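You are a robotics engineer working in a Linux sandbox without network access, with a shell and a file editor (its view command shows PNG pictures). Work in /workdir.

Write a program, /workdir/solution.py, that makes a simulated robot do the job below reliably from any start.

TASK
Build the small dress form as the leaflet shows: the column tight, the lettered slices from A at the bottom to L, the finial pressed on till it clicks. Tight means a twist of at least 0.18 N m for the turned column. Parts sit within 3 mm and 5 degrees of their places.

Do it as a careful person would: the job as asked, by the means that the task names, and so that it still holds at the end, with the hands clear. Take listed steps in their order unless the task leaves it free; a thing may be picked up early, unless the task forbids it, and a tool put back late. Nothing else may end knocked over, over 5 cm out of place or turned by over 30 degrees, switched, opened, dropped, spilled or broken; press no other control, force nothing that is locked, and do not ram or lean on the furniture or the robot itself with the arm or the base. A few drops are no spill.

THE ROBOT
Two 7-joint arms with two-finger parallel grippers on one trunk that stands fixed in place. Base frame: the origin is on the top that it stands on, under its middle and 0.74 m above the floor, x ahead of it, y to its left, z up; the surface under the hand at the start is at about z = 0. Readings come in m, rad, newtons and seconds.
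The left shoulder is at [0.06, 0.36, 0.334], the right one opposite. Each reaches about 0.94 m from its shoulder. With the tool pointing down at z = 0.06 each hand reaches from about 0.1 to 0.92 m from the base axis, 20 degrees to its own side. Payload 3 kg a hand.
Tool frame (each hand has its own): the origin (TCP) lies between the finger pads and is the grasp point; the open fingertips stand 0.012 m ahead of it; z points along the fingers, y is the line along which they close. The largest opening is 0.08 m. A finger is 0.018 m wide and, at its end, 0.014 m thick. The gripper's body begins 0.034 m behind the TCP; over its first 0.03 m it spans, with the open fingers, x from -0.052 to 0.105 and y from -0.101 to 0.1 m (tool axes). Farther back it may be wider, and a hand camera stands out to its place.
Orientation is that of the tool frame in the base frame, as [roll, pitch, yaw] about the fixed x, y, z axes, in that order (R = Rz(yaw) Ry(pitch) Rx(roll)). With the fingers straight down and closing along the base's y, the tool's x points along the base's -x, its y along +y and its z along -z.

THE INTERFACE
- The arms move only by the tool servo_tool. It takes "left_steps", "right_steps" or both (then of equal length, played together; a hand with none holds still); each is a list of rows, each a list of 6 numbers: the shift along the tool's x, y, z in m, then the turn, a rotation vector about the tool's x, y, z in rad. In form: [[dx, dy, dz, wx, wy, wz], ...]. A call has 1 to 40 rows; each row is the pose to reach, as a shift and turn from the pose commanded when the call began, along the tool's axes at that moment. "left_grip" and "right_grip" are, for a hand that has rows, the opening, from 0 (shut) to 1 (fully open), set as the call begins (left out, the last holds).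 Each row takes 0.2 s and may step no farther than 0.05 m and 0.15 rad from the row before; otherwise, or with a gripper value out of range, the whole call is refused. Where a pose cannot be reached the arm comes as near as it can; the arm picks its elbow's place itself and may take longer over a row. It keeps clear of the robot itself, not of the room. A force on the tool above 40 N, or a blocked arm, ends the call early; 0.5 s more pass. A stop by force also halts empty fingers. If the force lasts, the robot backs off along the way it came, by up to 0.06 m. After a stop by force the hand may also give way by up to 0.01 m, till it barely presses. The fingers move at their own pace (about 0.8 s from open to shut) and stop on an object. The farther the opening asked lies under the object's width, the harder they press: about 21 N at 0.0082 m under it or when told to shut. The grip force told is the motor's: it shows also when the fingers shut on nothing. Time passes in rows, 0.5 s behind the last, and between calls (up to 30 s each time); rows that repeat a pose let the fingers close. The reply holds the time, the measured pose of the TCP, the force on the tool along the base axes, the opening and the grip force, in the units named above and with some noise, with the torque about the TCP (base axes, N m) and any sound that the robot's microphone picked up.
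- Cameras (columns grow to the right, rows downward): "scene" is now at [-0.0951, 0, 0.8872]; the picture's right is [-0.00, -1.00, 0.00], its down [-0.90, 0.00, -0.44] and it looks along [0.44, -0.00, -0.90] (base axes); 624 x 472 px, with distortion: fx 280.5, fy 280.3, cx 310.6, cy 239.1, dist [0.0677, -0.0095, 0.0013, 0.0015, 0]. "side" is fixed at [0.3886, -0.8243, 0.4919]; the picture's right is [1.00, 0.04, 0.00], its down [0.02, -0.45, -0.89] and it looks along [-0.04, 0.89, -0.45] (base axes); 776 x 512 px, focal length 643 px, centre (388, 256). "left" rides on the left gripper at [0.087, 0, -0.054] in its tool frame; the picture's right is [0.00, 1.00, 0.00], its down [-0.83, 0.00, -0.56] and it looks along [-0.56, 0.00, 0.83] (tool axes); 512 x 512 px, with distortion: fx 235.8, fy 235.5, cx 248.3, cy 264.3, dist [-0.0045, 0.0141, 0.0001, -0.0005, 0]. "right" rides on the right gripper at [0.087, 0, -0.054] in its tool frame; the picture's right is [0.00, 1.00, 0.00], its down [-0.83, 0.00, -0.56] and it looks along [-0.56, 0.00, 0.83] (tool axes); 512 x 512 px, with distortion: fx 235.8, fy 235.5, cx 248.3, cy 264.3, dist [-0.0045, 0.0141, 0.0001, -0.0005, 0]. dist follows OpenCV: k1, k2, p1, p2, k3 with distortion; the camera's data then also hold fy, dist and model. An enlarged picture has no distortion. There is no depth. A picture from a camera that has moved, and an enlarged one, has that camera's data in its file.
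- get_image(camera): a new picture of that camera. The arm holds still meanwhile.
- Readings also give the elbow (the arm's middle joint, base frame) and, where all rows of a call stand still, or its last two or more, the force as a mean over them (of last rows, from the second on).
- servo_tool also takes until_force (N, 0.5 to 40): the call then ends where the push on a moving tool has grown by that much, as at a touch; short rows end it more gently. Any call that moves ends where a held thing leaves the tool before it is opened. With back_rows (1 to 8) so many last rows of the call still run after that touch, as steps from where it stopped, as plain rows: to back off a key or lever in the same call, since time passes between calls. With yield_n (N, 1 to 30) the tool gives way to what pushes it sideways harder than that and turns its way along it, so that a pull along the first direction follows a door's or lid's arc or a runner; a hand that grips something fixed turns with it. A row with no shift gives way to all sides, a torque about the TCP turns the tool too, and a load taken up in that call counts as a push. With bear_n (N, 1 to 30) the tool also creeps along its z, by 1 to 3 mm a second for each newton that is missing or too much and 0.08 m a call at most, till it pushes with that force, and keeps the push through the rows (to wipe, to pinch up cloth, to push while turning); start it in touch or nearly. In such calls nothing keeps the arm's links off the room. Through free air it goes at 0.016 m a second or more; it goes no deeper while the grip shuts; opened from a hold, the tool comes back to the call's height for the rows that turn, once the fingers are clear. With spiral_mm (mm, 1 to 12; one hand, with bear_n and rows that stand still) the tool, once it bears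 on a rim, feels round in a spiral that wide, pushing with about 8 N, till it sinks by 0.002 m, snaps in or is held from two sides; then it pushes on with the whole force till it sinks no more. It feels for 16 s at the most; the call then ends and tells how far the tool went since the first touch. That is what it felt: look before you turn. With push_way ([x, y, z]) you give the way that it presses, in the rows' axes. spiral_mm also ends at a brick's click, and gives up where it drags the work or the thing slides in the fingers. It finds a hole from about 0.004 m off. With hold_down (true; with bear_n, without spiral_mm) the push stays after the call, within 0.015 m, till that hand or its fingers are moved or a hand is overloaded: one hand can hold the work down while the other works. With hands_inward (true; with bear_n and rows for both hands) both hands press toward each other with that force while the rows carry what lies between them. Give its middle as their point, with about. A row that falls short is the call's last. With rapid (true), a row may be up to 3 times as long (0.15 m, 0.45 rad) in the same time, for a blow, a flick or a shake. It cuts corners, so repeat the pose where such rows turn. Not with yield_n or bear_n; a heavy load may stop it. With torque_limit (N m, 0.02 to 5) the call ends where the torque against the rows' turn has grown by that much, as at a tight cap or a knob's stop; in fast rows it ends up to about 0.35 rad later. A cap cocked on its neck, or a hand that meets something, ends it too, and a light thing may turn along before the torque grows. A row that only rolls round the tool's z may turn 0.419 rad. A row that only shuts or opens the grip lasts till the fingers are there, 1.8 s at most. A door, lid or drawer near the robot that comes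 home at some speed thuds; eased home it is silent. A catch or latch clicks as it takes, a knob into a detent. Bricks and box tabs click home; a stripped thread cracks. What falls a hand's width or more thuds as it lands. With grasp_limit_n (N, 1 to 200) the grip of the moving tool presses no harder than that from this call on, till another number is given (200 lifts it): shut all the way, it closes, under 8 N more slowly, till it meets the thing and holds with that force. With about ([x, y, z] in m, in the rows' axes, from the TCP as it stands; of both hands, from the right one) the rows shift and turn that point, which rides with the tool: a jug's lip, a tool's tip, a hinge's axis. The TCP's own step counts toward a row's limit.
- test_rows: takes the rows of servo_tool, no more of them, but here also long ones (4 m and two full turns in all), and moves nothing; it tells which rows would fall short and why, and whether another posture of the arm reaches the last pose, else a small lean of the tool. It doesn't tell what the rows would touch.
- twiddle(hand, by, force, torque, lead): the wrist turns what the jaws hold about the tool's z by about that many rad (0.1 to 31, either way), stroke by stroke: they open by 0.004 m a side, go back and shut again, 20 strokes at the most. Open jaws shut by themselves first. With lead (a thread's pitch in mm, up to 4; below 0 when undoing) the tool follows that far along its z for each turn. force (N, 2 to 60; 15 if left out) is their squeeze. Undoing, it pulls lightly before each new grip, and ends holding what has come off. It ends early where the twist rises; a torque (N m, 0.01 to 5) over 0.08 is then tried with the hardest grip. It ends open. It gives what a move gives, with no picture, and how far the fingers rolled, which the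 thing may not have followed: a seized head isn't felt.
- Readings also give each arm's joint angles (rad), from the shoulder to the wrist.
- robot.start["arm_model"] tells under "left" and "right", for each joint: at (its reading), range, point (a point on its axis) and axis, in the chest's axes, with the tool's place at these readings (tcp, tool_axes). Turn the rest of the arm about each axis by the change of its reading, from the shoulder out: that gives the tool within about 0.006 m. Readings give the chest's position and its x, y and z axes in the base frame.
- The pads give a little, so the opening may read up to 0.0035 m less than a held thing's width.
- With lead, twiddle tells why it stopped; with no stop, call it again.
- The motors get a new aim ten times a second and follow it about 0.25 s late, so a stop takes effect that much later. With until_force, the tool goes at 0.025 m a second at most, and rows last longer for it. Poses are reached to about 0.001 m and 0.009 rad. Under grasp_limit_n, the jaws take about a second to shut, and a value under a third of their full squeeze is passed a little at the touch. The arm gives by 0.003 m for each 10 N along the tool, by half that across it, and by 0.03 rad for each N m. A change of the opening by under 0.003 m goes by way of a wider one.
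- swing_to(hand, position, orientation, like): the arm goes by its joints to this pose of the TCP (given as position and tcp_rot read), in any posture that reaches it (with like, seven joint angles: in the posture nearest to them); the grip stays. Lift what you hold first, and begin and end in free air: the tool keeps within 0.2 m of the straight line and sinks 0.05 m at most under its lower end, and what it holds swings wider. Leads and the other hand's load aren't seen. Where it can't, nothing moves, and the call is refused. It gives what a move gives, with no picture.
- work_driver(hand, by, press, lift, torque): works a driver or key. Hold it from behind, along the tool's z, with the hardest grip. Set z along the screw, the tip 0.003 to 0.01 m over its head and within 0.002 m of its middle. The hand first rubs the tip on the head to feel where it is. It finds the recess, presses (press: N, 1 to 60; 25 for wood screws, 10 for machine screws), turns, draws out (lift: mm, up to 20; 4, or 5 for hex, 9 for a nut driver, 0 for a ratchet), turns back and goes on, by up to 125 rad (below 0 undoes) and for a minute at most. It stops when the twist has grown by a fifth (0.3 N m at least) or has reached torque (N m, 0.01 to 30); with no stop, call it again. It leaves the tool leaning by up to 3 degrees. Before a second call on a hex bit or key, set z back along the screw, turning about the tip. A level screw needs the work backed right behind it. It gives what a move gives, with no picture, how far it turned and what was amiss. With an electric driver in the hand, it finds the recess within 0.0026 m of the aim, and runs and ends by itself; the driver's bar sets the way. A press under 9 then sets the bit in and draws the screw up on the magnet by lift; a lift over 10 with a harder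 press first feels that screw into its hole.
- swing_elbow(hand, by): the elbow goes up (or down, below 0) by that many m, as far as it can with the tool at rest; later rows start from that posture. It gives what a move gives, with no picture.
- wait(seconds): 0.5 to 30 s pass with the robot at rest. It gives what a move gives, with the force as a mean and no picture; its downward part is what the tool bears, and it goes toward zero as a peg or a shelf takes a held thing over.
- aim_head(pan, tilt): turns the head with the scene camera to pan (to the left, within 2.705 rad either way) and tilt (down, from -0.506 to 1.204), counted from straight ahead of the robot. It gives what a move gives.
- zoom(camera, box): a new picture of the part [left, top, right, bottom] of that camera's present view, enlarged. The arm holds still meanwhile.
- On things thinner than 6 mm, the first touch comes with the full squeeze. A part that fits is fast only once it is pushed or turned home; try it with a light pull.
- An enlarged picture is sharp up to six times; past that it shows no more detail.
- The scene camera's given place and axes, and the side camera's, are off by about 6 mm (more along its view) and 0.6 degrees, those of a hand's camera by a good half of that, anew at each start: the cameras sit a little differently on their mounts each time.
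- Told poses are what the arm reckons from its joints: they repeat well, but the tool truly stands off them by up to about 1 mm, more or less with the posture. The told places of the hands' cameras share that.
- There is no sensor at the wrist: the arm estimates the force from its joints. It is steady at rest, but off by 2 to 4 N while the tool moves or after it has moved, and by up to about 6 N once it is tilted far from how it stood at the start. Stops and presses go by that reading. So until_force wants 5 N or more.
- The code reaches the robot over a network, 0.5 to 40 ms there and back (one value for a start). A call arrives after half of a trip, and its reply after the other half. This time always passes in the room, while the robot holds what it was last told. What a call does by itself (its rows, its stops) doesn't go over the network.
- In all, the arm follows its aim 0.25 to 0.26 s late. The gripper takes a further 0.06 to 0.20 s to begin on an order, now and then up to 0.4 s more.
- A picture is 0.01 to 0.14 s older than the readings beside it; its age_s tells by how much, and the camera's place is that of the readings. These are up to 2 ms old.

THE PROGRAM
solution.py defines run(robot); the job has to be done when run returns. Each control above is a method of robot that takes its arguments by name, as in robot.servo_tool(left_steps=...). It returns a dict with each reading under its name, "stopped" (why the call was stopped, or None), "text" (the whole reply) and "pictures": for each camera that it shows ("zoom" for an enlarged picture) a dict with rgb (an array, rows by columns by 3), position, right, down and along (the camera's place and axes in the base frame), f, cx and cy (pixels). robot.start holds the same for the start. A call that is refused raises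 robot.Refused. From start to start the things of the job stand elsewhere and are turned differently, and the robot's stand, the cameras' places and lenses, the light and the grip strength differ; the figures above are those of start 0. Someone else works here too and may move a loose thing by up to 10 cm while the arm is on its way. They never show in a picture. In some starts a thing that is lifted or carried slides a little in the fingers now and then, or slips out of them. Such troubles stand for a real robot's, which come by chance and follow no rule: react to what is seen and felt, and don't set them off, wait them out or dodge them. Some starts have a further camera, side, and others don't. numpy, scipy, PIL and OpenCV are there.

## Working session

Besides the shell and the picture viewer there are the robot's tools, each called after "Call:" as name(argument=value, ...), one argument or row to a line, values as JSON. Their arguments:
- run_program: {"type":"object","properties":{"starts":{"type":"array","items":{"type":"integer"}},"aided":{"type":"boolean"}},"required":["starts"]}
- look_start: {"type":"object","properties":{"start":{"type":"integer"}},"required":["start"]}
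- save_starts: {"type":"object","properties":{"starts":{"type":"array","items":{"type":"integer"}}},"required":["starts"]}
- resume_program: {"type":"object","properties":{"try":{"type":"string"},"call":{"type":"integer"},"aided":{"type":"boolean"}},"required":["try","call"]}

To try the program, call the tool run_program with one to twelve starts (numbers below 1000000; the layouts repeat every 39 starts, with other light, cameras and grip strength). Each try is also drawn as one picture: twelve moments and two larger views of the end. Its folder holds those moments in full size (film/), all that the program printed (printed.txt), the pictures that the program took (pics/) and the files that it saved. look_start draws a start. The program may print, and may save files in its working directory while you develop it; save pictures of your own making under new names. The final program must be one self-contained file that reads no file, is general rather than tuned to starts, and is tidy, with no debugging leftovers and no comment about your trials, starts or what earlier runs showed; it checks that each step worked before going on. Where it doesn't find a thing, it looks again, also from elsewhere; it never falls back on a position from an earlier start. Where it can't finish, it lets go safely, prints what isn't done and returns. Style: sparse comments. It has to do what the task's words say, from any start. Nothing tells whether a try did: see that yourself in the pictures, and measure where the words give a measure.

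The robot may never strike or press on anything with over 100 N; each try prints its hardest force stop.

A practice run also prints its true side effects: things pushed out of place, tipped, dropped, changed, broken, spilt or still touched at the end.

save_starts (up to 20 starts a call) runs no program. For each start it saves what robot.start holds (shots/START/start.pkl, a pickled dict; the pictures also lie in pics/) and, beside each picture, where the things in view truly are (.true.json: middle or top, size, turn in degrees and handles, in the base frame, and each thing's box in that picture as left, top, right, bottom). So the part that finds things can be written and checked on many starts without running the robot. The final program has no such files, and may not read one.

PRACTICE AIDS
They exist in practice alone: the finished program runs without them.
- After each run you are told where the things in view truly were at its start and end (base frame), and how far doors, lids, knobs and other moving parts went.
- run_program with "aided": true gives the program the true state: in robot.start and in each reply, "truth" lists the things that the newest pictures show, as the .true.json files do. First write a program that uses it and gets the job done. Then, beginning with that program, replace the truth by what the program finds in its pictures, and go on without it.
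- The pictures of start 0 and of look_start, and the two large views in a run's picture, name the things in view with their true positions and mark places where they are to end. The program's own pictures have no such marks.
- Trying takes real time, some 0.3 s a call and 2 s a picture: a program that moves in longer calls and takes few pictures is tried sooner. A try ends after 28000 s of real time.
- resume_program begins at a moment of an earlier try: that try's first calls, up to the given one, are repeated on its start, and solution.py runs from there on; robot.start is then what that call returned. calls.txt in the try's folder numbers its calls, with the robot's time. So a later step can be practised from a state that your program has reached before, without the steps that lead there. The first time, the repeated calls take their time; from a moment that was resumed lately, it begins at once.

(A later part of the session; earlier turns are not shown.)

```bash
cd /workdir && cat src/e_arm.py src/f_room.py
```

```text
# ---------------------------------------------------------------- the arms

DOWN = pose(turn=np.diag([-1.0, 1.0, -1.0]))
CAMERA_PLACE = np.array([0.0866, 0.0, -0.054])
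OPEN = 0.08
TIP = 0.012
UPPER_ARM, FOREARM, KINK, WRIST_OFFSET, TOOL_LENGTH = 0.316, 0.384, 0.0825, 0.088, 0.207


def tool_pose(place, yaw, lean=0.0):
    """Fingers down with the camera behind them; a positive lean lifts the camera's side."""
    return pose(place) @ spin(yaw) @ pose(turn=(0, lean, 0)) @ DOWN


def hand_boxes(opening):
    """Lower and upper corners, in the tool frame, of the blocks that make up the hand."""
    boxes = [((-0.024, -0.102, -0.07), (0.024, 0.102, -0.034)), ((-0.032, -0.102, -0.13), (0.032, 0.102, -0.07)),
             ((-0.054, -0.018, -0.082), (-0.024, 0.018, -0.04)), ((0.032, -0.008, -0.1), (0.078, 0.008, -0.06)),
             ((0.078, -0.015, -0.06), (0.1, 0.015, -0.045)), ((0.078, -0.015, -0.082), (0.112, 0.015, -0.056))]
    half = opening / 2
    for sign in (-1, 1):
        for width, inner, outer, back, front in ((0.009, 0, 0.0145, -0.01, TIP), (0.0105, 0.004, 0.027, -0.034, -0.01)):
            low, high = sorted((sign * (half + inner), sign * (half + outer)))
            boxes.append(((-width, low, back), (width, high, front)))
    return np.array(boxes)


@functools.lru_cache(None)
def hand_points(opening):
    spacings = [0.014] * 6 + [0.008] * 4
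    return np.concatenate([grid(*(np.linspace(a, b, 2 + int((b - a) / gap)) for a, b in zip(low[:2], high[:2])), (low[2], high[2]))
                           for (low, high), gap in zip(hand_boxes(opening), spacings)])


class Camera:
    """Takes enlarged pictures; fix is how the camera truly sits against its told pose."""

    def __init__(self, robot, name):
        self.robot, self.name, self.fix = robot, name, np.eye(4)
        picture = robot.start["pictures"].get(name) or robot.get_image(camera=name)["pictures"][name]
        self.plain = View(picture, self.fix)
        self.bend = picture.get("dist", [0])[0]

    def zoom(self, box):
        reply = self.robot.zoom(camera=self.name, box=[int(b) for b in box])
        return View(reply["pictures"]["zoom"], self.fix)

    def wide(self):
        return self.zoom([0, 0, *self.plain.size])

    def close(self, told, points):
        """A picture that frames these points."""
        local = apply(inv(told @ self.fix), points)
        flat = local[:, :2] / np.maximum(local[:, 2:], 0.01)
        uv = flat * (1 + self.bend * norm(flat)[:, None] ** 2) * self.plain.f + self.plain.centre
        size = np.round(self.plain.size * np.clip(max(np.ptp(uv, axis=0) / self.plain.size), 0.19, 1))
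        corner = np.round(np.clip((uv.min(0) + uv.max(0) - size) / 2, 0, self.plain.size - size))
        return self.zoom([*corner, *(corner + size)])


def turns(axis, angles):
    vectors = np.multiply.outer(angles, np.eye(3)[axis])
    return Rotation.from_rotvec(vectors.reshape(-1, 3)).as_matrix().reshape(vectors.shape + (3,))


def least_step(slopes, error):
    step = (slopes @ np.linalg.solve(slopes.transpose(0, 2, 1) @ slopes + 2e-5 * np.eye(6), error[..., None]))[..., 0]
    return step / np.maximum(1, norm(step) / 0.35)[:, None]


class Limb:
    """The geometry of one arm. Postures are arrays of seven joint angles, one row for each."""
    AXES = (2, 1, 2, 1, 2, 1, 2)
    LINKS = np.array([(0, 0, 0), (0, 0, UPPER_ARM), (KINK, 0, 0), (-KINK, 0, FOREARM), (0, 0, 0),
                      (-WRIST_OFFSET, 0, 0), (0, 0, TOOL_LENGTH)])
    # Spheres that cover the right arm: link, middle from the link's end, radius, in mm.
    SPHERES = np.array([(0, 0, 0, -140, 65), (0, 0, 0, 0, 65), (0, 0, 75, 0, 60), (0, 0, -75, 0, 60), (1, 0, 0, -186, 65),
                        (1, 0, 0, -86, 65), (2, 0, 50, 0, 60), (2, 0, -50, 0, 60), (3, 0, 0, -300, 60), (3, 0, 0, -210, 60),
                        (4, 0, 65, -100, 45), (4, 0, 0, 0, 55), (4, 0, 75, 0, 55), (6, 0, 0, -250, 52), (6, 0, 0, -200, 50),
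                        (6, 0, 0, -140, 48), (6, 0, 0, -72, 42), (6, 0, 68, -72, 42), (6, 0, -68, -72, 42),
                        (6, 94, 0, -64, 25), (6, 0, 0, -15, 35)])
    RADII, WRIST = SPHERES[:, 4] * MM, slice(9, 16)

    def __init__(self, shoulder, ranges):
        self.shoulder, self.ranges = np.array(shoulder), np.array(ranges)
        self.side = np.sign(shoulder[1])
        self.signs = np.where(np.equal(self.AXES, 2), -self.side, 1)
        self.middle_roll, self.tightest = self.ranges[6].mean(), self.ranges[3, 1] - 0.03
        self.parks = np.array([tool_pose(self.shoulder + apply(spin(self.side * bearing), (reach, 0, 0.07)), self.side * bearing)
                               for bearing, reach in ((0.45, 0.4), (0.95, 0.33), (1.4, 0.3), (0, 0.4), (-0.45, 0.43), (-0.9, 0.43))])

    def bearing(self, points):
        return np.arctan2(points[..., 1] - self.shoulder[1], points[..., 0] - self.shoulder[0])

    def links(self, postures):
        """The pose of each link's end; the last is the tool's."""
        frames = np.tile(np.eye(4), (len(postures), 7, 1, 1))
        axes, place = np.eye(3), self.shoulder
        for k, angles in enumerate(np.transpose(postures * self.signs)):
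            axes = axes @ turns(self.AXES[k], angles)
            place = place + axes @ self.LINKS[k]
            frames[:, k, :3, :3], frames[:, k, :3, 3] = axes, place
        return frames

    def upright(self, poses):
        """Postures with the elbow straight up that come near the poses."""
        flange = poses[:, :3, 3] - TOOL_LENGTH * poses[:, :3, 2]
        bearing = self.bearing(flange)
        local = turns(2, -bearing) @ poses[:, :3, :3]
        pitch = np.arctan2(local[:, 0, 2], local[:, 2, 2]) % (2 * np.pi)
        local = turns(1, -pitch) @ local
        roll = self.middle_roll + wrap(self.signs[6] * np.arctan2(local[:, 1, 0], local[:, 0, 0]) - self.middle_roll)
        out = norm(flange[:, :2] - self.shoulder[:2]) + WRIST_OFFSET * np.cos(pitch)
        up = flange[:, 2] - self.shoulder[2] - WRIST_OFFSET * np.sin(pitch)
        a, b, c = np.hypot(UPPER_ARM, KINK), np.hypot(FOREARM, KINK), np.clip(np.hypot(out, up), 0.2, 0.7)
        upper = np.arctan2(out, up) - np.arccos((a * a + c * c - b * b) / (2 * a * c)) - np.arctan(KINK / UPPER_ARM)
        fore = np.arctan2(out, up) + np.arccos((b * b + c * c - a * a) / (2 * b * c)) + np.arctan(KINK / FOREARM)
        # Near the base the elbow bends no farther, so the wrist goes to one side.
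        swivel = 0.6 * (fore - upper > self.tightest) * np.sign(roll - self.middle_roll)
        return np.stack([self.signs[0] * bearing, upper, 0 * c, fore - upper, swivel, pitch - fore, roll - swivel], 1)

    def postures(self, poses, like=None):
        """Postures for the poses, and their strain: zero if easy, one or more if out of reach."""
        poses = np.asarray(poses)
        postures = self.upright(poses) if like is None else np.tile(like, (len(poses), 1))
        for _ in range(20):
            postures[:, 3] = np.minimum(postures[:, 3], self.tightest)
            frames = self.links(postures)
            tool = frames[:, 6]
            error = np.c_[poses[:, :3, 3] - tool[:, :3, 3],
                          0.2 * Rotation.from_matrix(poses[:, :3, :3] @ tool[:, :3, :3].transpose(0, 2, 1)).as_rotvec()]
            if norm(error).max() < 0.3 * MM:
                break
            axes = np.stack([frames[:, k, :3, axis] * self.signs[k] for k, axis in enumerate(self.AXES)], 1)
            pivots = frames[..., :3, 3][:, [0, 0, 1, 2, 3, 4, 5]]
            slopes = np.dstack([np.cross(axes, tool[:, None, :3, 3] - pivots), 0.2 * axes])
            slopes[(postures[:, 3] >= self.tightest) & (least_step(slopes, error)[:, 3] > 0), 3] = 0
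            postures = postures + least_step(slopes, error)
        spare = np.minimum(postures - self.ranges[:, 0], self.ranges[:, 1] - postures) / (0.6, 0.4, 2, 0.05, 2.6, 0.4, 0.5)
        strain = np.max([1.25 * (1 - spare.min(1)), (1.05 - postures[:, 3]) / 0.35, abs(postures[:, 4]) / 1.8], 0)
        return postures, np.where(norm(error) < MM, strain, np.inf)

    def skew(self, poses):
        """How far the forearm rolls for a lean to the side; with the wrist straight, any such lean flips it."""
        across = turns(2, self.bearing(poses[:, :3, 3] - TOOL_LENGTH * poses[:, :3, 2]))[..., 1]
        return np.arctan2(abs(np.sum(poses[:, :3, 2] * across, 1)), np.maximum(self.upright(poses)[:, 5], 0) + 0.03)

    def spheres(self, postures):
        frames = self.links(postures)[:, self.SPHERES[:, 0]]
        middles = self.SPHERES[:, 1:4] * (1, -self.side, 1) * MM
        return np.einsum("nkij,kj->nki", frames[..., :3, :3], middles) + frames[..., :3, 3]

    def gaps(self, postures, other, other_postures):
        """For each pair of postures, the gaps between this arm's spheres and the other arm's."""
        distance = norm(self.spheres(postures)[:, None, :, None] - other.spheres(other_postures)[:, None])
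        return distance - self.RADII[:, None] - self.RADII

    def room(self, postures, other, other_postures):
        """The room that each posture leaves to the robot itself, with the other arm in the best of its postures."""
        return np.minimum(self.gaps(postures, other, other_postures).min((2, 3)).max(1), self.room_to_self(postures))

    def room_to_self(self, postures):
        spheres = self.spheres(postures)
        return np.min(norm(spheres[:, 10:, None] - spheres[:, None, :4]) - self.RADII[10:, None] - self.RADII[:4], (1, 2))


class Arm(Limb):
    """One arm with its gripper and camera."""

    def __init__(self, robot, name, readings, sounds):
        model = robot.start["arm_model"][name]
        super().__init__(np.add(readings["chest position"], model["point"][0]), model["range"])
        self.robot, self.name, self.readings, self.sounds = robot, name, readings, sounds
        self.camera = Camera(robot, name)
        self.mount = inv(self.now) @ self.camera.plain.told
        self.aim = self.now
        # Farther to the side than this, the arm goes only where the table has been seen.
        self.flank = max(abs(self.shoulder[1]) + 0.38, self.side * self.now[1, 3] + 0.2)
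        self.offsets = []
        self.calibrated = False
        self.hold = None

    @property
    def now(self):
        return pose(self.read("position"), Rotation.from_euler("xyz", self.read("tcp_rot")).as_matrix())

    @property
    def posture(self):
        return np.array(self.read("joint angles"))

    @property
    def gap(self):
        return self.read("finger_gap")

    def read(self, reading):
        return self.readings[f"{self.name}_{reading}"]

    def call(self, control, **arguments):
        try:
            reply = getattr(self.robot, control)(**arguments)
        except self.robot.Refused as refusal:
            self.aim = self.now
            raise NoWay(str(refusal)) from None
        self.readings.update(reply)
        self.sounds.update(re.findall(r"\w+", " ".join(re.findall(r"heard:(.*)", reply["text"]))))
        drift = apart(self.aim, self.now)[1]
        self.aim = between(self.aim, self.now, 0.3) if drift < 0.025 else self.now
        log_reply(self, control, reply)  # DEV
        if self.hold and self.gap < self.hold.width - 0.005:
            name, self.hold = self.hold.name, None
            raise Lost(name, self.now[:3, 3])
        return reply

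    def rows(self, poses):
        base = inv(pose(self.now[:3, 3], self.aim[:3, :3]))
        return {f"{self.name}_steps": [np.r_[(base @ T)[:3, 3], rotvec(base @ T)].tolist() for T in poses]}

    def follow(self, poses, opening=None, **options):
        """Plays the poses as rows; gives the last reply."""
        if opening is not None:
            options[f"{self.name}_grip"] = float(np.clip(opening / OPEN, 0, 1))
        for first in range(0, len(poses), 40):
            rows = self.rows(poses[first:first + 40])
            self.aim = poses[first:first + 40][-1]
            reply = self.call("servo_tool", **rows, **options)
            if reply["stopped"] or apart(self.now, poses[first:first + 40][-1])[0] > 0.004:
                break
        return reply

    def expect(self, reply, goal):
        distance, angle = apart(self.now, goal)
        if reply["stopped"]:
            raise Trouble(f"the {self.name} hand was stopped on its way")
        if distance > 0.006 or angle > 0.04:
            raise NoWay(f"the {self.name} hand fell short")

    def swing(self, goal, posture):
        self.aim = goal
        self.expect(self.call("swing_to", hand=self.name, position=goal[:3, 3].tolist(), like=posture.tolist(),
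                              orientation=Rotation.from_matrix(goal[:3, :3]).as_euler("xyz").tolist()), goal)

    def raise_elbow(self):
        if abs(self.posture[2]) > 0.8:
            self.call("swing_elbow", hand=self.name, by=0.3)

    def go(self, *corners, **options):
        starts = (pose(self.now[:3, 3], self.aim[:3, :3]),) + corners
        self.expect(self.follow([T for a, b in zip(starts, corners) for T in straight(a, b)], **options), corners[-1])

    def line(self, goal, step=0.04, **options):
        return self.follow(straight(pose(self.now[:3, 3], self.aim[:3, :3]), goal, step), **options)

    def lift(self, by, step=0.02, **options):
        return self.line(pose(self.now[:3, 3] + (0, 0, by), self.aim[:3, :3]), step, **options)

    def roll(self, by, step, sink=0.0, **options):
        """Turns the tool about its own axis; gives how far it got."""
        start, before = pose(self.now[:3, 3], self.aim[:3, :3]), self.posture[6]
        shares = np.linspace(0, 1, 2 + int(abs(by) / step))[1:]
        self.follow([start @ shift(z=sink * share) @ spin(by * share) for share in shares], **options)
        roughly = self.signs[6] * (self.posture[6] - before)
        return roughly + wrap(yaw_of(inv(start) @ self.now) - roughly)

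    def set_opening(self, opening):
        return self.lift(0, opening=opening)

    def settle(self, goal, point, within):
        """Brings a point that rides with the tool to where it is with the tool at goal."""
        for _ in range(5):
            error = apply(goal, point) - apply(self.now, point)
            if norm(error * (1, 1, 0.5)) < within:
                break
            self.line(pose(self.now[:3, 3] + error, self.aim[:3, :3]))
        return norm((apply(goal, point) - apply(self.now, point))[:2])

    def look(self, points=None):
        view = self.camera.wide() if points is None else self.camera.close(self.now @ self.mount, points)
        self.offsets.append(view.told[:3, 3] - apply(self.now, CAMERA_PLACE))
        view.told = pose(-np.mean(self.offsets, 0)) @ view.told
        view.T = view.told @ self.camera.fix
        return view

    def hides(self, points, eye, with_load=True):
        """Which of the points the hand, and what it holds, hide from eye."""
        back = inv(self.now)
        start = apply(back, eye)
        rays = apply(back, points) - start + 1e-9
        boxes = hand_boxes(self.gap)[[0, 6, 7, 8, 9]] + np.array([[-0.8], [0.8]]) * MM
        times = (boxes - start)[:, :, None] / rays
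        hidden = np.any(times.min(1).max(-1) < np.minimum(times.max(1).min(-1), 1), 0)
        if with_load and self.hold:
            back = inv(self.now @ self.hold.part)
            hidden |= SHAPES[self.hold.name].hides(apply(back, points), apply(back, eye))
        return hidden


def straight(start, goal, step=0.04):
    distance, angle = apart(start, goal)
    count = int(max(1, np.ceil(distance / step), np.ceil(angle / 0.12)))
    return [between(start, goal, k / count) for k in range(1, count + 1)]


# ---------------------------------------------------------------- room to move

Stop = namedtuple("Stop", "pose posture cost")
ROOMY = 0.05
LIFTS = (0, 0.02, 0.04, 0.07, 0.1, 0.14, 0.18, 0.22, 0.26, 0.3, 0.35)
BENDS = ((), (0.5,), (0.9,), (0.1,), (0.33, 0.67), (0.1, 0.5, 0.9))


class Relief:
    """The height of whatever stands on each cell of the table."""
    CELL, CORNER, SIZE = 4 * MM, np.array([-0.3, -1.1]), (330, 600)
    LEAFLET_SLOPE, LEAFLET_TOP, CLUTTER, WALL = 1.75, 0.275, 0.12, 2.0
    BOWL = np.array([(np.sin(a) * np.cos(b), np.sin(a) * np.sin(b), -np.cos(a))
                     for a in (0.6, 1.1, 1.55) for b in np.arange(10) * np.pi / 5 + a])

    def __init__(self, heights):
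        self.heights = heights.astype(np.float32)

    @classmethod
    def cells(cls):
        return cls.CORNER + grid(*map(np.arange, cls.SIZE)).reshape(*cls.SIZE, 2) * cls.CELL

    @classmethod
    def robot_itself(cls, limbs):
        xy = cls.cells()
        x, y = np.moveaxis(xy, -1, 0)
        layers = [0.08 * (np.hypot(x, y) < 0.053), 0.112 * ((abs(x + 0.03) < 0.1) & (abs(y) < 0.029)),
                  cls.WALL * ((abs(x + 0.05) < 0.07) & (abs(y) < 0.025))]
        for limb in limbs:
            layers.append(0.14 * (norm(xy - limb.shoulder[:2]) < 0.082))
            layers.append(0.14 * ((x < limb.shoulder[0]) & (abs(y - limb.shoulder[1]) < 0.1)))
        return np.max(layers, 0)

    @classmethod
    def flanks(cls, arms):
        return np.any([arm.side * cls.cells()[..., 1] > arm.flank for arm in arms], 0)

    @classmethod
    def unknown(cls, arms):
        return cls(np.maximum(cls.robot_itself(arms), np.where(cls.flanks(arms), cls.WALL, cls.LEAFLET_TOP)))

    @classmethod
    def from_views(cls, sights, arms):
        """All but the parts: other things as high as the views allow, the leaflets as slopes, the walls.

        Each sight is a view with the parts in it that are to count as bare table."""
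        xy = cls.cells()
        views, masks = [view for view, _ in sights], [bare_table(*sight) for sight in sights]

        def clear(z):
            points, seen = np.dstack([xy, np.full(cls.SIZE, z)]), np.zeros(cls.SIZE, bool)
            for view, mask in zip(views, masks):
                uv, near = view.project(points), norm(points - view.eye) < 0.2 + 1.4 * view.eye[2]
                seen |= near & view.shows(uv) & (sample(mask, uv) > 0)
            return seen

        _, labels, boxes, _ = cv2.connectedComponentsWithStats(cv2.morphologyEx(clear(0).astype(np.uint8), cv2.MORPH_OPEN, disc(1)))
        free = labels == 1 + boxes[1:, 4].argmax()
        x, y = np.moveaxis(xy, -1, 0)
        last = ndimage.grey_opening(ndimage.grey_closing(np.max(x * free, 0), 50), 25)
        last = np.where(last > 0.3, last, np.percentile(last[last > 0.3], 20))
        wall = np.maximum(ndimage.maximum_filter(last, 100), last.max() - 0.03) - 0.005
        robot = cls(cls.robot_itself(arms))
        taken = ~free & (x > 0.06) & (x < last - 0.012) & (robot.widened(0.02).heights == 0)
        taken = cv2.morphologyEx(taken.astype(np.uint8), cv2.MORPH_OPEN, np.ones((2, 2)))
        table = y[0, free.sum(0) * cls.CELL > 0.08]
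        beyond = cls.flanks(arms) & ((y < table.min() + 0.03) | (y > table.max() - 0.03))
        heights = np.where((x > wall) | beyond, cls.WALL, np.clip((x - last) * cls.LEAFLET_SLOPE, 0, cls.LEAFLET_TOP))
        standing = taken > 0
        for z in np.r_[np.arange(0.01, 0.08, 0.005), np.arange(0.08, cls.CLUTTER + MM, 0.01)]:
            heights = np.maximum(heights, z * standing)
            standing = (cv2.dilate(standing.astype(np.uint8), disc(1)) & cv2.dilate(taken, disc(2)) > 0) & ~clear(z)
        return cls(np.maximum(heights, robot.heights))

    def with_parts(self, parts, margin=0.0):
        heights = self.heights.copy()
        for name, T in parts.items():
            for band in SHAPES[name].bands:
                points = apply(T, band)
                cells = np.clip(((points[:, :2] - self.CORNER) / self.CELL).round().astype(np.int32), 9, np.array(self.SIZE) - 10)
                low, high = cells.min(0) - 9, cells.max(0) + 10
                stamp = np.zeros(high - low, np.uint8)
                cv2.fillPoly(stamp, [cv2.convexHull((cells - low)[:, ::-1].astype(np.int32))], 1)
                window = heights[low[0]:high[0], low[1]:high[1]]
                np.maximum(window, cv2.dilate(stamp, disc(round(margin / self.CELL))) * points[:, 2].max(), out=window)
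        return Relief(heights)

    def widened(self, margin):
        return Relief(cv2.dilate(self.heights, disc(round(margin / self.CELL))))

    def at(self, points):
        i, j = (np.clip(((points[..., k] - self.CORNER[k]) / self.CELL + 0.5).astype(int), 0, self.SIZE[k] - 1) for k in (0, 1))
        return self.heights[i, j]

    def headroom(self, limb, postures, opening, load=None):
        """How far the hand, its load and the wrist could sink in each posture."""
        hand = hand_points(round(opening, 3))
        points = hand if load is None else np.concatenate([hand, load])
        poses = limb.links(postures)[:, 6]
        wrist = limb.spheres(postures)[:, limb.WRIST, None] + limb.RADII[limb.WRIST, None, None] * self.BOWL
        wrist[..., 2] -= 0.018 * (wrist[..., 2] < 0.055)
        points = np.hstack([points @ poses[:, :3, :3].transpose(0, 2, 1) + poses[:, None, :3, 3], wrist.reshape(len(poses), -1, 3)])
        floor = self.at(points)
        # The robot keeps its hands well away from the bases of its arms.
        x, y, _ = np.moveaxis(points[:, :len(hand)], -1, 0)
        least = np.where(hand[:, 0] > 0.05, 0.097, 0.102)
        floor[np.nonzero(np.hypot(x - limb.shoulder[0], abs(y) - abs(limb.shoulder[1])) < least)] = 0.16
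        return np.min(points[..., 2] - floor, 1)


def sweep(first, last):
    return np.linspace(first, last, 3 + int(abs(last - first).max() / 0.04))


class Router:
    """Finds ways for one arm, with its load, over the relief and past the other arm."""

    def __init__(self, arm, other, relief):
        self.arm, self.other, self.relief = arm, other, relief
        self.tight, self.roomy = (Relief(np.maximum(np.minimum(relief.widened(margin).heights, 0.32), relief.widened(wall).heights))
                                  for margin, wall in ((0.012, 0), (0.02, 0.004)))
        self.load = None if arm.hold is None else apply(arm.hold.part, SHAPES[arm.hold.name].points)

    def room(self, postures):
        return np.minimum(self.arm.room(np.atleast_2d(postures), self.other, self.other.posture[None]), ROOMY)

    def free(self, postures):
        return self.roomy.headroom(self.arm, postures, self.arm.gap, self.load) > 0.012

    def stops_over(self, T, like):
        """Places in free air that a straight line joins to the pose."""
        arm, stops = self.arm, {}
        outward = T[:2, 3] - arm.shoulder[:2]
        easier = unit(outward) * np.sign(0.5 - norm(outward))
        for slant in ((0, 0), 0.4 * easier, easier, (0.7 * np.sign(0.35 - T[0, 3]), 0)):
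            poses = np.array([pose(lift * np.r_[slant, 1]) @ T for lift in LIFTS])
            postures, strain = arm.postures(poses, like)
            clear = (self.relief.headroom(arm, postures, arm.gap, self.load) >= 0) | (norm(slant) == 0)
            open_way = np.logical_and.accumulate(np.r_[True, ((strain < 1.25) & clear)[1:]])
            least = np.minimum.accumulate(self.room(postures))
            costs = LIFTS + 0.01 * norm(slant) + 20 * (least[0] - least) + 0.2 * abs(postures[:, 2])
            for k in np.flatnonzero(open_way & self.free(postures)):
                if k not in stops or costs[k] < stops[k].cost:
                    stops[k] = Stop(poses[k], postures[k], costs[k])
        return list(stops.values())

    def swing_cost(self, first, last):
        postures = sweep(first, last)
        places = self.arm.links(postures)[:, 6, :3, 3]
        direct = norm(np.cross(places - places[0], unit(places[-1] - places[0]))).max() < 0.16
        even = places[:, 2].min() > places[[0, -1], 2].min() - 0.04
        if not (direct and even and self.free(postures).all()):
            return np.inf
        rooms = self.room(postures)
        return 20 * (rooms[[0, -1]].min() - rooms.min())

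    def via(self, start, end, share):
        arm = self.arm
        T = arm.links((start.posture + share * (end.posture - start.posture))[None])[0, 6]
        T[:3, 3] = np.r_[arm.shoulder[:2] + 0.36 * unit(T[:2, 3] - arm.shoulder[:2]), max(start.pose[2, 3], end.pose[2, 3])]
        postures, strain = arm.postures([T])
        return [Stop(T, postures[0], 0)] if strain[0] < 1 else []

    def route(self, goal):
        """The lowest clear way to goal: straight up or back, a few swings, straight in."""
        starts, ends = self.stops_over(self.arm.now, self.arm.posture), self.stops_over(goal, None)
        ways = [(1.1 * start.cost + end.cost + 0.15 * len(bends), start, end, bends)
                for start, end, bends in itertools.product(starts, ends, BENDS)]
        lowest, best = np.inf, None
        for cost, start, end, bends in sorted(ways, key=lambda way: way[0]):
            if cost >= lowest:
                break
            stops = [start, *(stop for share in bends for stop in self.via(start, end, share)), end]
            for first, last in zip(stops, stops[1:]):
                cost += self.swing_cost(first.posture, last.posture) if cost < lowest else 0
            if cost < lowest:
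                lowest, best = cost, stops
        if best is None:
            raise NoWay(f"the {self.arm.name} hand has no clear way")
        return best

    def swing(self, stop):
        """Goes on to a stop, if the way is clear from the posture that the arm has truly taken."""
        arm, postures = self.arm, sweep(self.arm.posture, stop.posture)
        if self.tight.headroom(arm, postures, arm.gap, self.load).min() < 0.005:
            log("   replan", arm.posture.round(2))  # DEV
            return False
        try:
            arm.swing(stop.pose, stop.posture)
        except NoWay:
            log("   refused", show(stop.pose), stop.posture.round(2), self.room(np.linspace(arm.posture, stop.posture, 6)).round(3))  # DEV
            if self.room(stop.posture)[0] < ROOMY or abs(arm.posture - postures[0]).max() > 0.05:
                raise
            # Out of a tight place, rows may get through where a swing does not.
            arm.go(*arm.links(np.linspace(arm.posture, stop.posture, 12)[1:-1])[:, 6], stop.pose)
        return True
```

View /workdir/runs/036_start208/film.png

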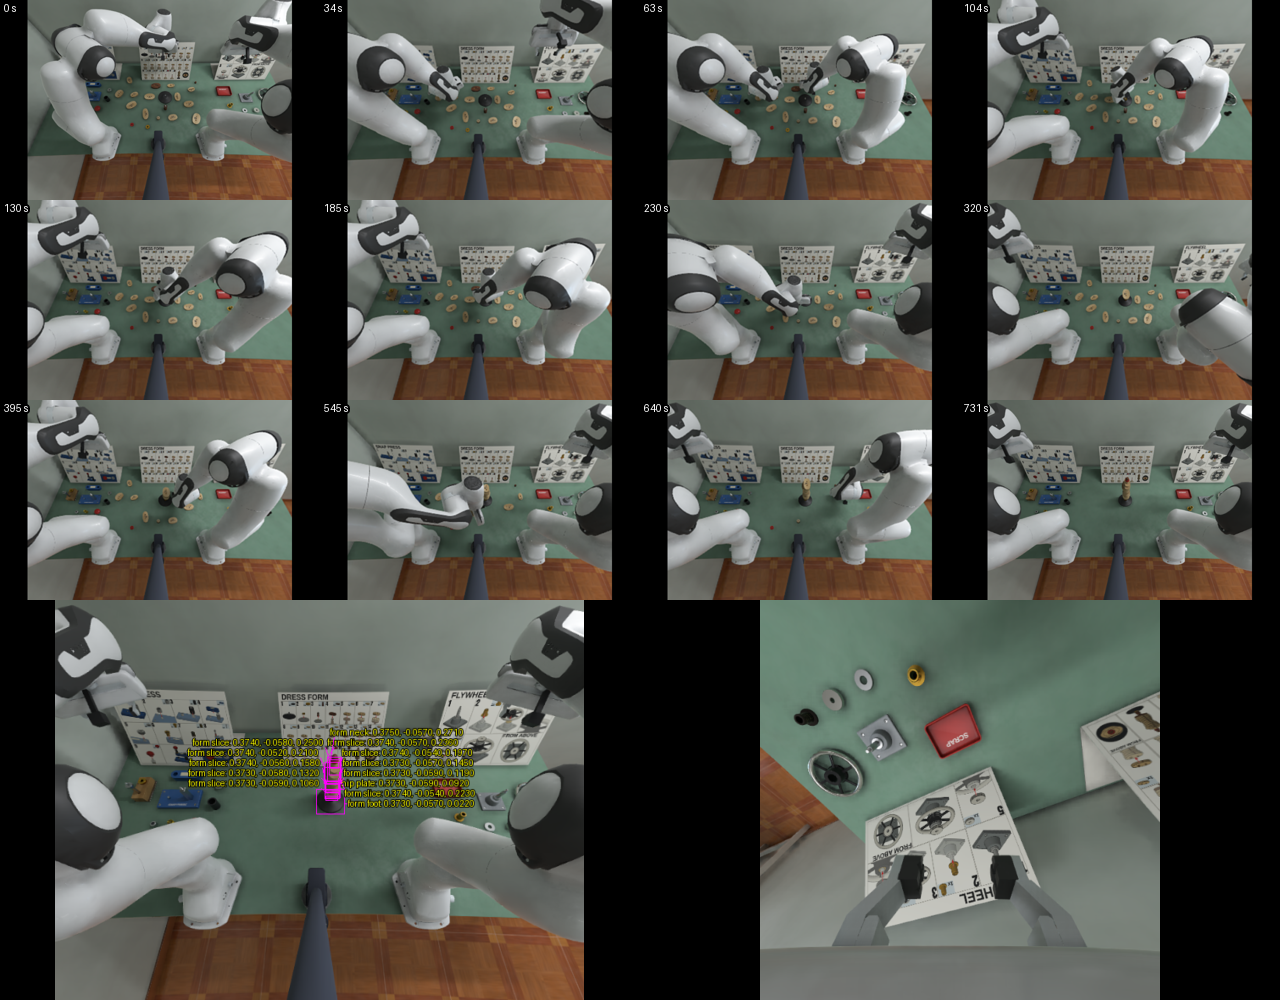

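```bash
cd /workdir && head -5 runs/036_start208/calls.txt | cut -c1-250; awk '{print}' runs/036_start208/calls.txt | sed -n 215,300p | cut -c1-110; grep -c "found no way" runs/03[345]*/log.txt | grep -v ":0"
```

```text
1 1.5 s servo_tool
2 2.2 s servo_tool
3 2.2 s zoom
4 3.5 s aim_head
5 6.1 s swing_to
215 261.6 s servo_tool
216 263.3 s servo_tool
217 264.8 s servo_tool
218 265.8 s servo_tool
219 265.8 s zoom
220 267.0 s servo_tool
221 268.0 s servo_tool
222 268.9 s servo_tool
223 270.9 s servo_tool
224 274.6 s swing_to
225 276.7 s servo_tool
226 278.8 s swing_to
227 282.1 s servo_tool
228 285.4 s servo_tool
229 288.8 s servo_tool
230 290.4 s swing_to
231 294.9 s swing_to
232 294.9 s zoom
233 295.7 s servo_tool
234 296.4 s servo_tool
235 298.7 s servo_tool
236 299.6 s servo_tool
237 302.9 s servo_tool
238 303.9 s servo_tool
239 306.1 s swing_to
240 308.7 s swing_to
241 312.3 s swing_to
242 315.1 s swing_to
243 315.1 s zoom
244 315.4 s zoom
245 317.1 s servo_tool
246 319.9 s swing_to
247 322.1 s swing_to
248 324.8 s swing_to
249 324.8 s zoom
250 325.6 s servo_tool
251 327.1 s servo_tool
252 327.1 s zoom
253 328.9 s servo_tool
254 330.0 s servo_tool
255 331.6 s swing_to
256 332.5 s servo_tool
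257 332.5 s zoom
258 332.6 s zoom
259 332.8 s zoom
260 334.6 s servo_tool
261 335.3 s servo_tool
262 336.9 s servo_tool
263 337.8 s servo_tool
264 338.7 s servo_tool
265 338.8 s zoom
266 340.2 s servo_tool
267 342.3 s swing_to
268 344.7 s swing_to
269 347.5 s swing_to
270 347.5 s zoom
271 349.2 s servo_tool
272 350.9 s swing_to
273 353.4 s swing_to
274 355.4 s swing_to
275 357.4 s swing_to
276 357.4 s zoom
277 357.8 s zoom
278 359.3 s servo_tool
279 362.8 s swing_to
280 364.9 s swing_to
281 367.9 s swing_to
282 368.0 s zoom
283 368.8 s servo_tool
284 370.3 s servo_tool
285 370.3 s zoom
286 372.1 s servo_tool
287 373.2 s servo_tool
288 375.2 s swing_to
289 377.2 s swing_to
290 380.0 s swing_to
291 380.0 s zoom
292 380.1 s zoom
293 381.4 s servo_tool
294 383.3 s servo_tool
295 384.2 s servo_tool
296 385.1 s servo_tool
297 385.1 s zoom
298 388.5 s servo_tool
299 389.3 s servo_tool
300 392.4 s swing_to
runs/033_start87/log.txt:1
runs/033_start91/log.txt:1
runs/033_start92/log.txt:1
runs/034_start103/log.txt:1
runs/034_start155/log.txt:1
runs/034_start93/log.txt:1
runs/035_start114/log.txt:1
runs/035_start142/log.txt:1
```

```bash
cd /workdir && grep -h "stroke" runs/035_start1*/log.txt | cut -c1-150 | awk '{print}' | tail -40; cat exp/dev.py | head -70
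```

```text
[  277]    stroke 4.4 of 4.4 proud 2.2 
[  293]    stroke 4.4 of 4.4 proud 1.3 
[  308]    stroke 4.01 of 4.4 proud 0.4 
[  318]    stroke 0.55 of 4.4 proud -0.2 
[  249]    stroke 4.4 of 4.4 proud 4.8 
[  260]    stroke 4.4 of 4.4 proud 4.4 
[  271]    stroke 4.4 of 4.4 proud 3.6 
[  282]    stroke 4.4 of 4.4 proud 2.6 
[  292]    stroke 4.4 of 4.4 proud 2.0 
[  306]    stroke 3.74 of 4.4 proud 0.9 
[  314]    stroke 0.22 of 4.4 proud 0.2 
[  233]    stroke 4.39 of 4.4 proud 4.6 
[  246]    stroke 4.4 of 4.4 proud 4.0 
[  257]    stroke 4.4 of 4.4 proud 3.3 
[  268]    stroke 4.4 of 4.4 proud 2.5 
[  285]    stroke 4.4 of 4.4 proud 1.4 
[  298]    stroke 3.39 of 4.4 proud 0.7 
[  305]    stroke 0.04 of 4.4 proud 0.0 
[  229]    stroke 4.4 of 4.4 proud 5.6 
[  241]    stroke 4.4 of 4.4 proud 5.3 
[  250]    stroke 4.4 of 4.4 proud 4.4 
[  262]    stroke 4.4 of 4.4 proud 3.4 
[  274]    stroke 4.4 of 4.4 proud 2.8 
[  287]    stroke 4.39 of 4.4 proud 1.6 
[  294]    stroke 0.13 of 4.4 proud 1.1 
[  301]    stroke 0.04 of 4.4 proud 1.0 
[  227]    stroke 4.4 of 4.4 proud 6.0 
[  240]    stroke 4.4 of 4.4 proud 5.4 
[  251]    stroke 4.4 of 4.4 proud 4.7 
[  263]    stroke 4.4 of 4.4 proud 3.8 
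[  274]    stroke 4.4 of 4.4 proud 2.9 
[  284]    stroke 3.56 of 4.4 proud 1.8 
[  292]    stroke 0.08 of 4.4 proud 1.3 
[  277]    stroke 4.4 of 4.4 proud 4.5 
[  289]    stroke 4.4 of 4.4 proud 4.2 
[  300]    stroke 4.4 of 4.4 proud 3.2 
[  311]    stroke 4.4 of 4.4 proud 2.4 
[  329]    stroke 4.4 of 4.4 proud 1.5 
[  338]    stroke 0.64 of 4.4 proud 0.4 
[  354]    stroke 2.68 of 4.4 proud 0.4 
import pickle as _pk, time as _tm  # DEV
_T0 = _tm.time()  # DEV
_LOG = open("log.txt", "w")  # DEV
def log(*a): print(f"[{_tm.time() - _T0:5.0f}]", *a, file=_LOG, flush=True)  # DEV
def dump(name, x): _pk.dump(x, open(name + ".pkl", "wb"))  # DEV
np.set_printoptions(suppress=True, linewidth=200)  # DEV
def log_reply(arm, control, reply):  # DEV
    extra = [l for l in reply['text'].splitlines() if not l.startswith(('left_','right_','time','chest','head','left joints','right joints','stops so far','truth'))]  # DEV
    log(f"  {reply['time']:.1f} {arm.name[0]} {control[:5]} {(np.array(arm.read('position'))*1000).round(1).tolist()} yaw {yaw_of(arm.now @ DOWN):.2f} gap {arm.gap*1000:.1f} F {arm.read('contact_force')} M {arm.read('joint angles')}", *extra)  # DEV
def show(T): return f"{(T[:3,3]*1000).round(1).tolist()} yaw {np.degrees(yaw_of(T)):.1f} up {T[:3,2].round(3).tolist()}"  # DEV
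def six(T): return (np.r_[T[:3,3], rotvec(T)]*1000).round(1).tolist()  # DEV
_N = [0]  # DEV
def keep(view, name, T, note, hidden=None):  # DEV
    _N[0] += 1  # DEV
    im = np.ascontiguousarray(view.rgb[..., ::-1]).copy()  # DEV
    for u, v in outline(view, SHAPES[name], T, hidden)[1]: cv2.circle(im, (int(round(u*16)), int(round(v*16))), 12, (0,255,255), -1, cv2.LINE_AA, 4)  # DEV
    cv2.putText(im, f"{_N[0]} {name} {note}", (4, 18), 0, 0.6, (255,255,255), 2)  # DEV
    cv2.imwrite(f"m{_N[0]:03d}_{name}.jpg", im)  # DEV
    return _N[0]  # DEV
_TRUTH = [[]]  # DEV
def spy(robot):  # DEV
    z = Camera.zoom  # DEV
    def zoom(self, box):  # DEV
        reply = self.robot.zoom(camera=self.name, box=[int(b) for b in box])  # DEV
        _TRUTH[0] = reply.get("truth", [])  # DEV
        return View(reply["pictures"]["zoom"], self.fix)  # DEV
    Camera.zoom = zoom  # DEV
def truth_of(name, T=None):  # DEV
    t = _TRUTH[0]  # DEV
    if not t: return ""  # DEV
    dump("truth", t)  # DEV
    t = t if isinstance(t, list) else t.get("things", t)  # DEV
    key = "slice" if name in SLICES else name  # DEV
    try: c = [x for x in t if key in x["name"].split()[-1] or key == x["name"].split()[0] == "hip"]  # DEV
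    except Exception: return "?"  # DEV
    if T is not None: c = sorted(c, key=lambda x: norm(np.array(x["centre"]) - apply(T, (0, 0, SHAPES[name].height / 2))))[:1]  # DEV
    return "TRUE " + str([(x["centre"], x.get("yaw"), x.get("tilt"), x.get("foot_top_z")) for x in c])  # DEV
def checkpoint(b, name):  # DEV
    t = b.readings["time"]  # DEV
    log("STEP", name, "t", t)  # DEV
    dump(f"ck_{t:.1f}", dict(loose=b.loose, built=b.built, missing=b.missing, checked=b.checked, unfastened=b.unfastened, tower_in_doubt=b.tower_in_doubt, heights=b.ground.heights.astype(np.float16), arms=[dict(fix=a.camera.fix, offsets=a.offsets, calibrated=a.calibrated, hold=a.hold and tuple(a.hold), aim=a.aim, shoulder=a.shoulder, ranges=a.ranges) for a in b.arms]))  # DEV
```

```bash
cd /workdir && grep -B9 "stroke" runs/035_start117/log.txt | tail -24 | cut -c1-330; echo; grep -B7 "stroke" runs/035_start114/log.txt | tail -17 | cut -c1-330
```

```text
[  269]   156.0 r servo [385.3, 33.7, 82.4] yaw -2.42 gap 25.7 F [-1.2, -2.7, 9.8] M [0.785, 0.349, 0.086, 2.36, -0.072, 0.429, -2.93]
[  273]   158.9 r servo [386.0, 33.6, 81.6] yaw -0.54 gap 25.7 F [-2.9, 0.7, 10.9] M [1.689, 0.501, -0.747, 2.314, 0.679, 0.552, 0.946]
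[  274]   160.3 r servo [386.0, 33.5, 81.5] yaw -0.54 gap 41.7 F [0.0, 2.9, -0.4] M [1.688, 0.499, -0.747, 2.314, 0.677, 0.55, 0.946]
[  274]    stroke 4.4 of 4.4 proud 2.9 
[  275]   163.3 r servo [385.3, 32.8, 77.6] yaw -2.41 gap 41.7 F [-0.3, 1.4, 0.4] M [0.813, 0.361, 0.059, 2.358, -0.061, 0.421, -2.944]
[  276]    measure 16 column 0.66 [385.5, 33.8, 32.1] yaw 45.0 up [-0.006, -0.005, 1.0] moved [0.1, 0.2, -1.1, -0.2, -7.8, -0.0] 
[  277]   164.1 r servo [386.3, 34.3, 81.7] yaw -2.42 gap 41.7 F [-0.3, 1.6, 0.5] M [0.813, 0.354, 0.061, 2.354, -0.058, 0.433, -2.939]
[  277]   164.9 r servo [384.9, 34.2, 81.7] yaw -2.42 gap 41.7 F [0.6, 1.1, 0.5] M [0.813, 0.353, 0.061, 2.356, -0.058, 0.433, -2.937]
[  278]   166.0 r servo [385.3, 33.9, 81.7] yaw -2.42 gap 25.7 F [3.0, 1.6, 1.1] M [0.805, 0.353, 0.07, 2.353, -0.049, 0.438, -2.953]
[  279]   166.8 r servo [385.3, 33.9, 81.7] yaw -2.42 gap 25.7 F [-0.8, -0.4, 6.1] M [0.803, 0.354, 0.07, 2.353, -0.049, 0.44, -2.953]
[  280]   167.5 r servo [385.3, 33.9, 81.7] yaw -2.42 gap 25.7 F [-2.1, -2.0, 11.0] M [0.803, 0.354, 0.07, 2.353, -0.051, 0.44, -2.953]
[  283]   170.3 r servo [385.9, 33.2, 79.7] yaw 0.31 gap 25.7 F [1.7, -0.4, 0.1] M [1.51, 0.436, -0.578, 2.332, 0.515, 0.492, 0.204] stopped in row 12 (right hand): the torque grew by the amount asked; the commanded pose is now the measured one
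[  284]   171.2 r servo [385.7, 34.2, 80.8] yaw 0.31 gap 41.7 F [0.1, 2.0, -0.5] M [1.511, 0.435, -0.578, 2.33, 0.513, 0.496, 0.208]
[  284]    stroke 3.56 of 4.4 proud 1.8 
[  285]   173.6 r servo [385.6, 34.0, 80.5] yaw -2.41 gap 41.7 F [-0.5, 1.8, 0.6] M [0.819, 0.354, 0.056, 2.356, -0.037, 0.426, -2.969]
[  287]    measure 17 column 0.65 [386.2, 32.9, 31.7] yaw 45.0 up [-0.006, -0.005, 1.0] moved [-0.1, -1.1, -0.5, -0.7, -7.4, -0.0] 
[  287]   174.4 r servo [387.1, 33.2, 80.6] yaw -2.43 gap 41.7 F [-0.7, 1.7, 0.7] M [0.826, 0.356, 0.047, 2.353, -0.04, 0.436, -2.948]
[  288]   175.2 r servo [385.7, 33.1, 81.7] yaw -2.43 gap 41.7 F [-0.4, 1.5, 0.4] M [0.827, 0.353, 0.047, 2.354, -0.042, 0.436, -2.948]
[  289]   176.3 r servo [385.9, 33.0, 81.7] yaw -2.43 gap 25.7 F [0.6, 0.5, 0.7] M [0.827, 0.353, 0.047, 2.354, -0.042, 0.438, -2.948]
[  290]   177.1 r servo [385.9, 33.0, 81.7] yaw -2.43 gap 25.7 F [-0.7, -0.3, 5.1] M [0.826, 0.353, 0.047, 2.354, -0.042, 0.436, -2.948]
[  291]   177.8 r servo [385.9, 33.0, 81.7] yaw -2.43 gap 25.7 F [0.6, -1.7, 9.7] M [0.826, 0.353, 0.049, 2.354, -0.042, 0.436, -2.948]
[  292]   178.9 r servo [386.5, 33.2, 81.3] yaw -2.51 gap 25.7 F [-0.1, 0.8, 0.6] M [0.836, 0.353, 0.038, 2.354, -0.042, 0.431, -2.868] stopped in row 3 (right hand): the torque grew by the amount asked; the commanded pose is now the measured one
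[  292]   179.8 r servo [386.5, 33.2, 81.3] yaw -2.50 gap 41.7 F [0.1, 1.6, 0.3] M [0.834, 0.353, 0.04, 2.354, -0.042, 0.431, -2.875]
[  292]    stroke 0.08 of 4.4 proud 1.3 

[  290]    measure 17 column 0.58 [377.5, 39.3, 31.6] yaw -45.0 up [0.003, 0.003, 1.0] moved [0.0, -0.1, -0.5, -4.5, -0.3, -0.0] 
[  290]   173.1 l servo [377.1, 39.3, 80.6] yaw 0.62 gap 41.8 F [0.8, 1.5, 1.3] M [0.745, 0.241, 0.04, 2.559, -0.035, 0.339, 1.433]
[  291]   174.8 l servo [377.2, 39.2, 80.4] yaw 0.62 gap 25.6 F [-0.1, 0.1, 0.3] M [0.74, 0.243, 0.045, 2.555, -0.024, 0.346, 1.424]
[  292]   175.5 l servo [377.2, 39.2, 80.4] yaw 0.62 gap 25.6 F [-1.1, 1.1, 5.1] M [0.74, 0.243, 0.045, 2.555, -0.026, 0.346, 1.424]
[  292]   176.2 l servo [377.3, 39.2, 80.4] yaw 0.62 gap 25.6 F [-3.1, 2.6, 10.2] M [0.74, 0.243, 0.045, 2.555, -0.026, 0.346, 1.424]
[  293]   177.2 l servo [376.3, 39.1, 79.4] yaw 0.49 gap 25.6 F [-1.5, -0.3, 2.0] M [0.716, 0.244, 0.068, 2.555, -0.042, 0.344, 1.307] stopped in row 3 (left hand): the torque grew by the amount asked; the commanded pose is now the measured one
[  294]   178.4 l servo [376.6, 39.0, 79.5] yaw 0.49 gap 40.7 F [-1.3, 1.0, 1.7] M [0.714, 0.244, 0.068, 2.553, -0.042, 0.344, 1.307]
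[  294]    stroke 0.13 of 4.4 proud 1.1 
--
[  296]    measure 18 column 0.59 [377.6, 39.5, 31.5] yaw -45.0 up [0.003, 0.003, 1.0] moved [-0.1, 0.1, -0.1, -4.1, 0.1, 0.0] 
[  296]   180.0 l servo [377.8, 39.7, 81.6] yaw 0.62 gap 40.7 F [-0.2, 1.1, 0.9] M [0.738, 0.239, 0.045, 2.555, -0.024, 0.347, 1.431]
[  297]   180.9 l servo [377.7, 39.8, 81.7] yaw 0.62 gap 25.4 F [-0.9, 0.4, 0.9] M [0.738, 0.239, 0.045, 2.555, -0.024, 0.349, 1.431]
[  298]   181.6 l servo [377.7, 39.8, 81.7] yaw 0.62 gap 25.4 F [-1.8, 1.3, 6.0] M [0.738, 0.239, 0.045, 2.555, -0.024, 0.349, 1.431]
[  299]   182.4 l servo [377.7, 39.8, 81.7] yaw 0.62 gap 25.4 F [-3.1, 2.5, 11.0] M [0.738, 0.239, 0.045, 2.555, -0.024, 0.349, 1.431]
[  300]   183.3 l servo [377.4, 39.4, 81.8] yaw 0.58 gap 25.4 F [-1.0, 0.7, 0.8] M [0.731, 0.237, 0.052, 2.557, -0.031, 0.346, 1.396] stopped in row 2 (left hand): the torque grew by the amount asked; the commanded pose is now the measured one
[  301]   184.2 l servo [377.3, 39.5, 81.7] yaw 0.58 gap 41.6 F [-0.8, -0.4, 1.2] M [0.731, 0.237, 0.052, 2.557, -0.031, 0.346, 1.396]
[  301]    stroke 0.04 of 4.4 proud 1.0 
```

```bash
cd /workdir && for f in runs/03[2345]*/log.txt; do echo -n "$(echo $f | cut -d/ -f2): "; grep "  stroke" $f | tail -3 | awk '{printf "%s/%s(%s) ", $(NF-4), $(NF-2), $NF}'; echo; done
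```

```text
032_start80: 
033_start87: 4.4/4.4(1.1) 3.7/4.4(0.1) 0.16/4.4(-0.3) 
033_start88: 4.4/4.4(1.5) 3.25/4.4(0.6) 0.13/4.4(0.1) 
033_start89: 4.4/4.4(1.5) 3.34/4.4(0.4) 0.04/4.4(-0.2) 
033_start90: 4.4/4.4(1.2) 3.35/4.4(0.3) 0.07/4.4(-0.4) 
033_start91: 4.4/4.4(1.6) 3.4/4.4(0.9) 0.05/4.4(0.3) 
033_start92: 4.4/4.4(1.8) 3.45/4.4(0.5) 0.02/4.4(0.1) 
033_start93: 4.4/4.4(1.3) 3.67/4.4(0.2) 0.22/4.4(-0.5) 
033_start94: 4.4/4.4(1.2) 3.32/4.4(0.1) 0.04/4.4(-0.5) 
033_start95: 4.4/4.4(1.5) 3.72/4.4(0.7) 0.23/4.4(0.1) 
033_start96: 4.4/4.4(-0.3) 3.53/4.4(-1.7) 0.03/4.4(-2.1) 
033_start97: 4.4/4.4(2.0) 3.06/4.4(1.5) 0.45/4.4(0.7) 
033_start98: 4.39/4.4(1.9) 3.52/4.4(0.8) 0.01/4.4(0.1) 
034_start100: 4.4/4.4(1.9) 3.58/4.4(1.2) 0.09/4.4(0.2) 
034_start101: 4.4/4.4(1.1) 3.39/4.4(0.7) 0.01/4.4(0.2) 
034_start102: 4.4/4.4(1.9) 0.33/4.4(0.9) 0.06/4.4(0.9) 
034_start103: 4.4/4.4(1.9) 3.45/4.4(1.2) 0.07/4.4(0.2) 
034_start104: 4.4/4.4(1.3) 3.44/4.4(0.3) 0.06/4.4(-0.2) 
034_start123: 2.0/2.0(1.2) 1.2/2.0(1.0) 0.14/2.0(0.5) 
034_start132: 4.4/4.4(0.9) 2.57/4.4(0.1) 0.05/4.4(-0.6) 
034_start154: 2.0/2.0(1.4) 1.47/2.0(1.3) 0.06/2.0(0.8) 
034_start155: 4.4/4.4(1.5) 3.39/4.4(0.3) 0.22/4.4(-0.0) 
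034_start93: 4.4/4.4(1.0) 3.68/4.4(0.5) 0.22/4.4(-0.2) 
034_start96: 4.39/4.4(1.9) 3.49/4.4(1.5) 0.01/4.4(0.1) 
034_start99: 4.39/4.4(1.9) 3.49/4.4(1.2) 0.08/4.4(0.4) 
035_start105: 4.4/4.4(1.6) 3.04/4.4(1.0) 0.27/4.4(0.2) 
035_start106: 4.4/4.4(1.6) 3.74/4.4(0.9) 0.22/4.4(-0.1) 
035_start107: 4.39/4.4(1.5) 3.39/4.4(0.9) 0.03/4.4(0.1) 
035_start108: 4.4/4.4(1.8) 3.33/4.4(0.9) 0.21/4.4(0.2) 
035_start109: 4.4/4.4(1.5) 3.44/4.4(0.6) 0.05/4.4(-0.1) 
035_start110: 4.4/4.4(1.9) 4.22/4.4(1.1) 0.58/4.4(0.4) 
035_start111: 4.4/4.4(1.3) 4.01/4.4(0.4) 0.55/4.4(-0.2) 
035_start112: 4.4/4.4(2.0) 3.74/4.4(0.9) 0.22/4.4(0.2) 
035_start113: 4.4/4.4(1.4) 3.39/4.4(0.7) 0.04/4.4(0.0) 
035_start114: 4.39/4.4(1.6) 0.13/4.4(1.1) 0.04/4.4(1.0) 
035_start117: 4.4/4.4(2.9) 3.56/4.4(1.8) 0.08/4.4(1.3) 
035_start142: 4.4/4.4(1.5) 0.64/4.4(0.4) 2.68/4.4(0.4) 
```

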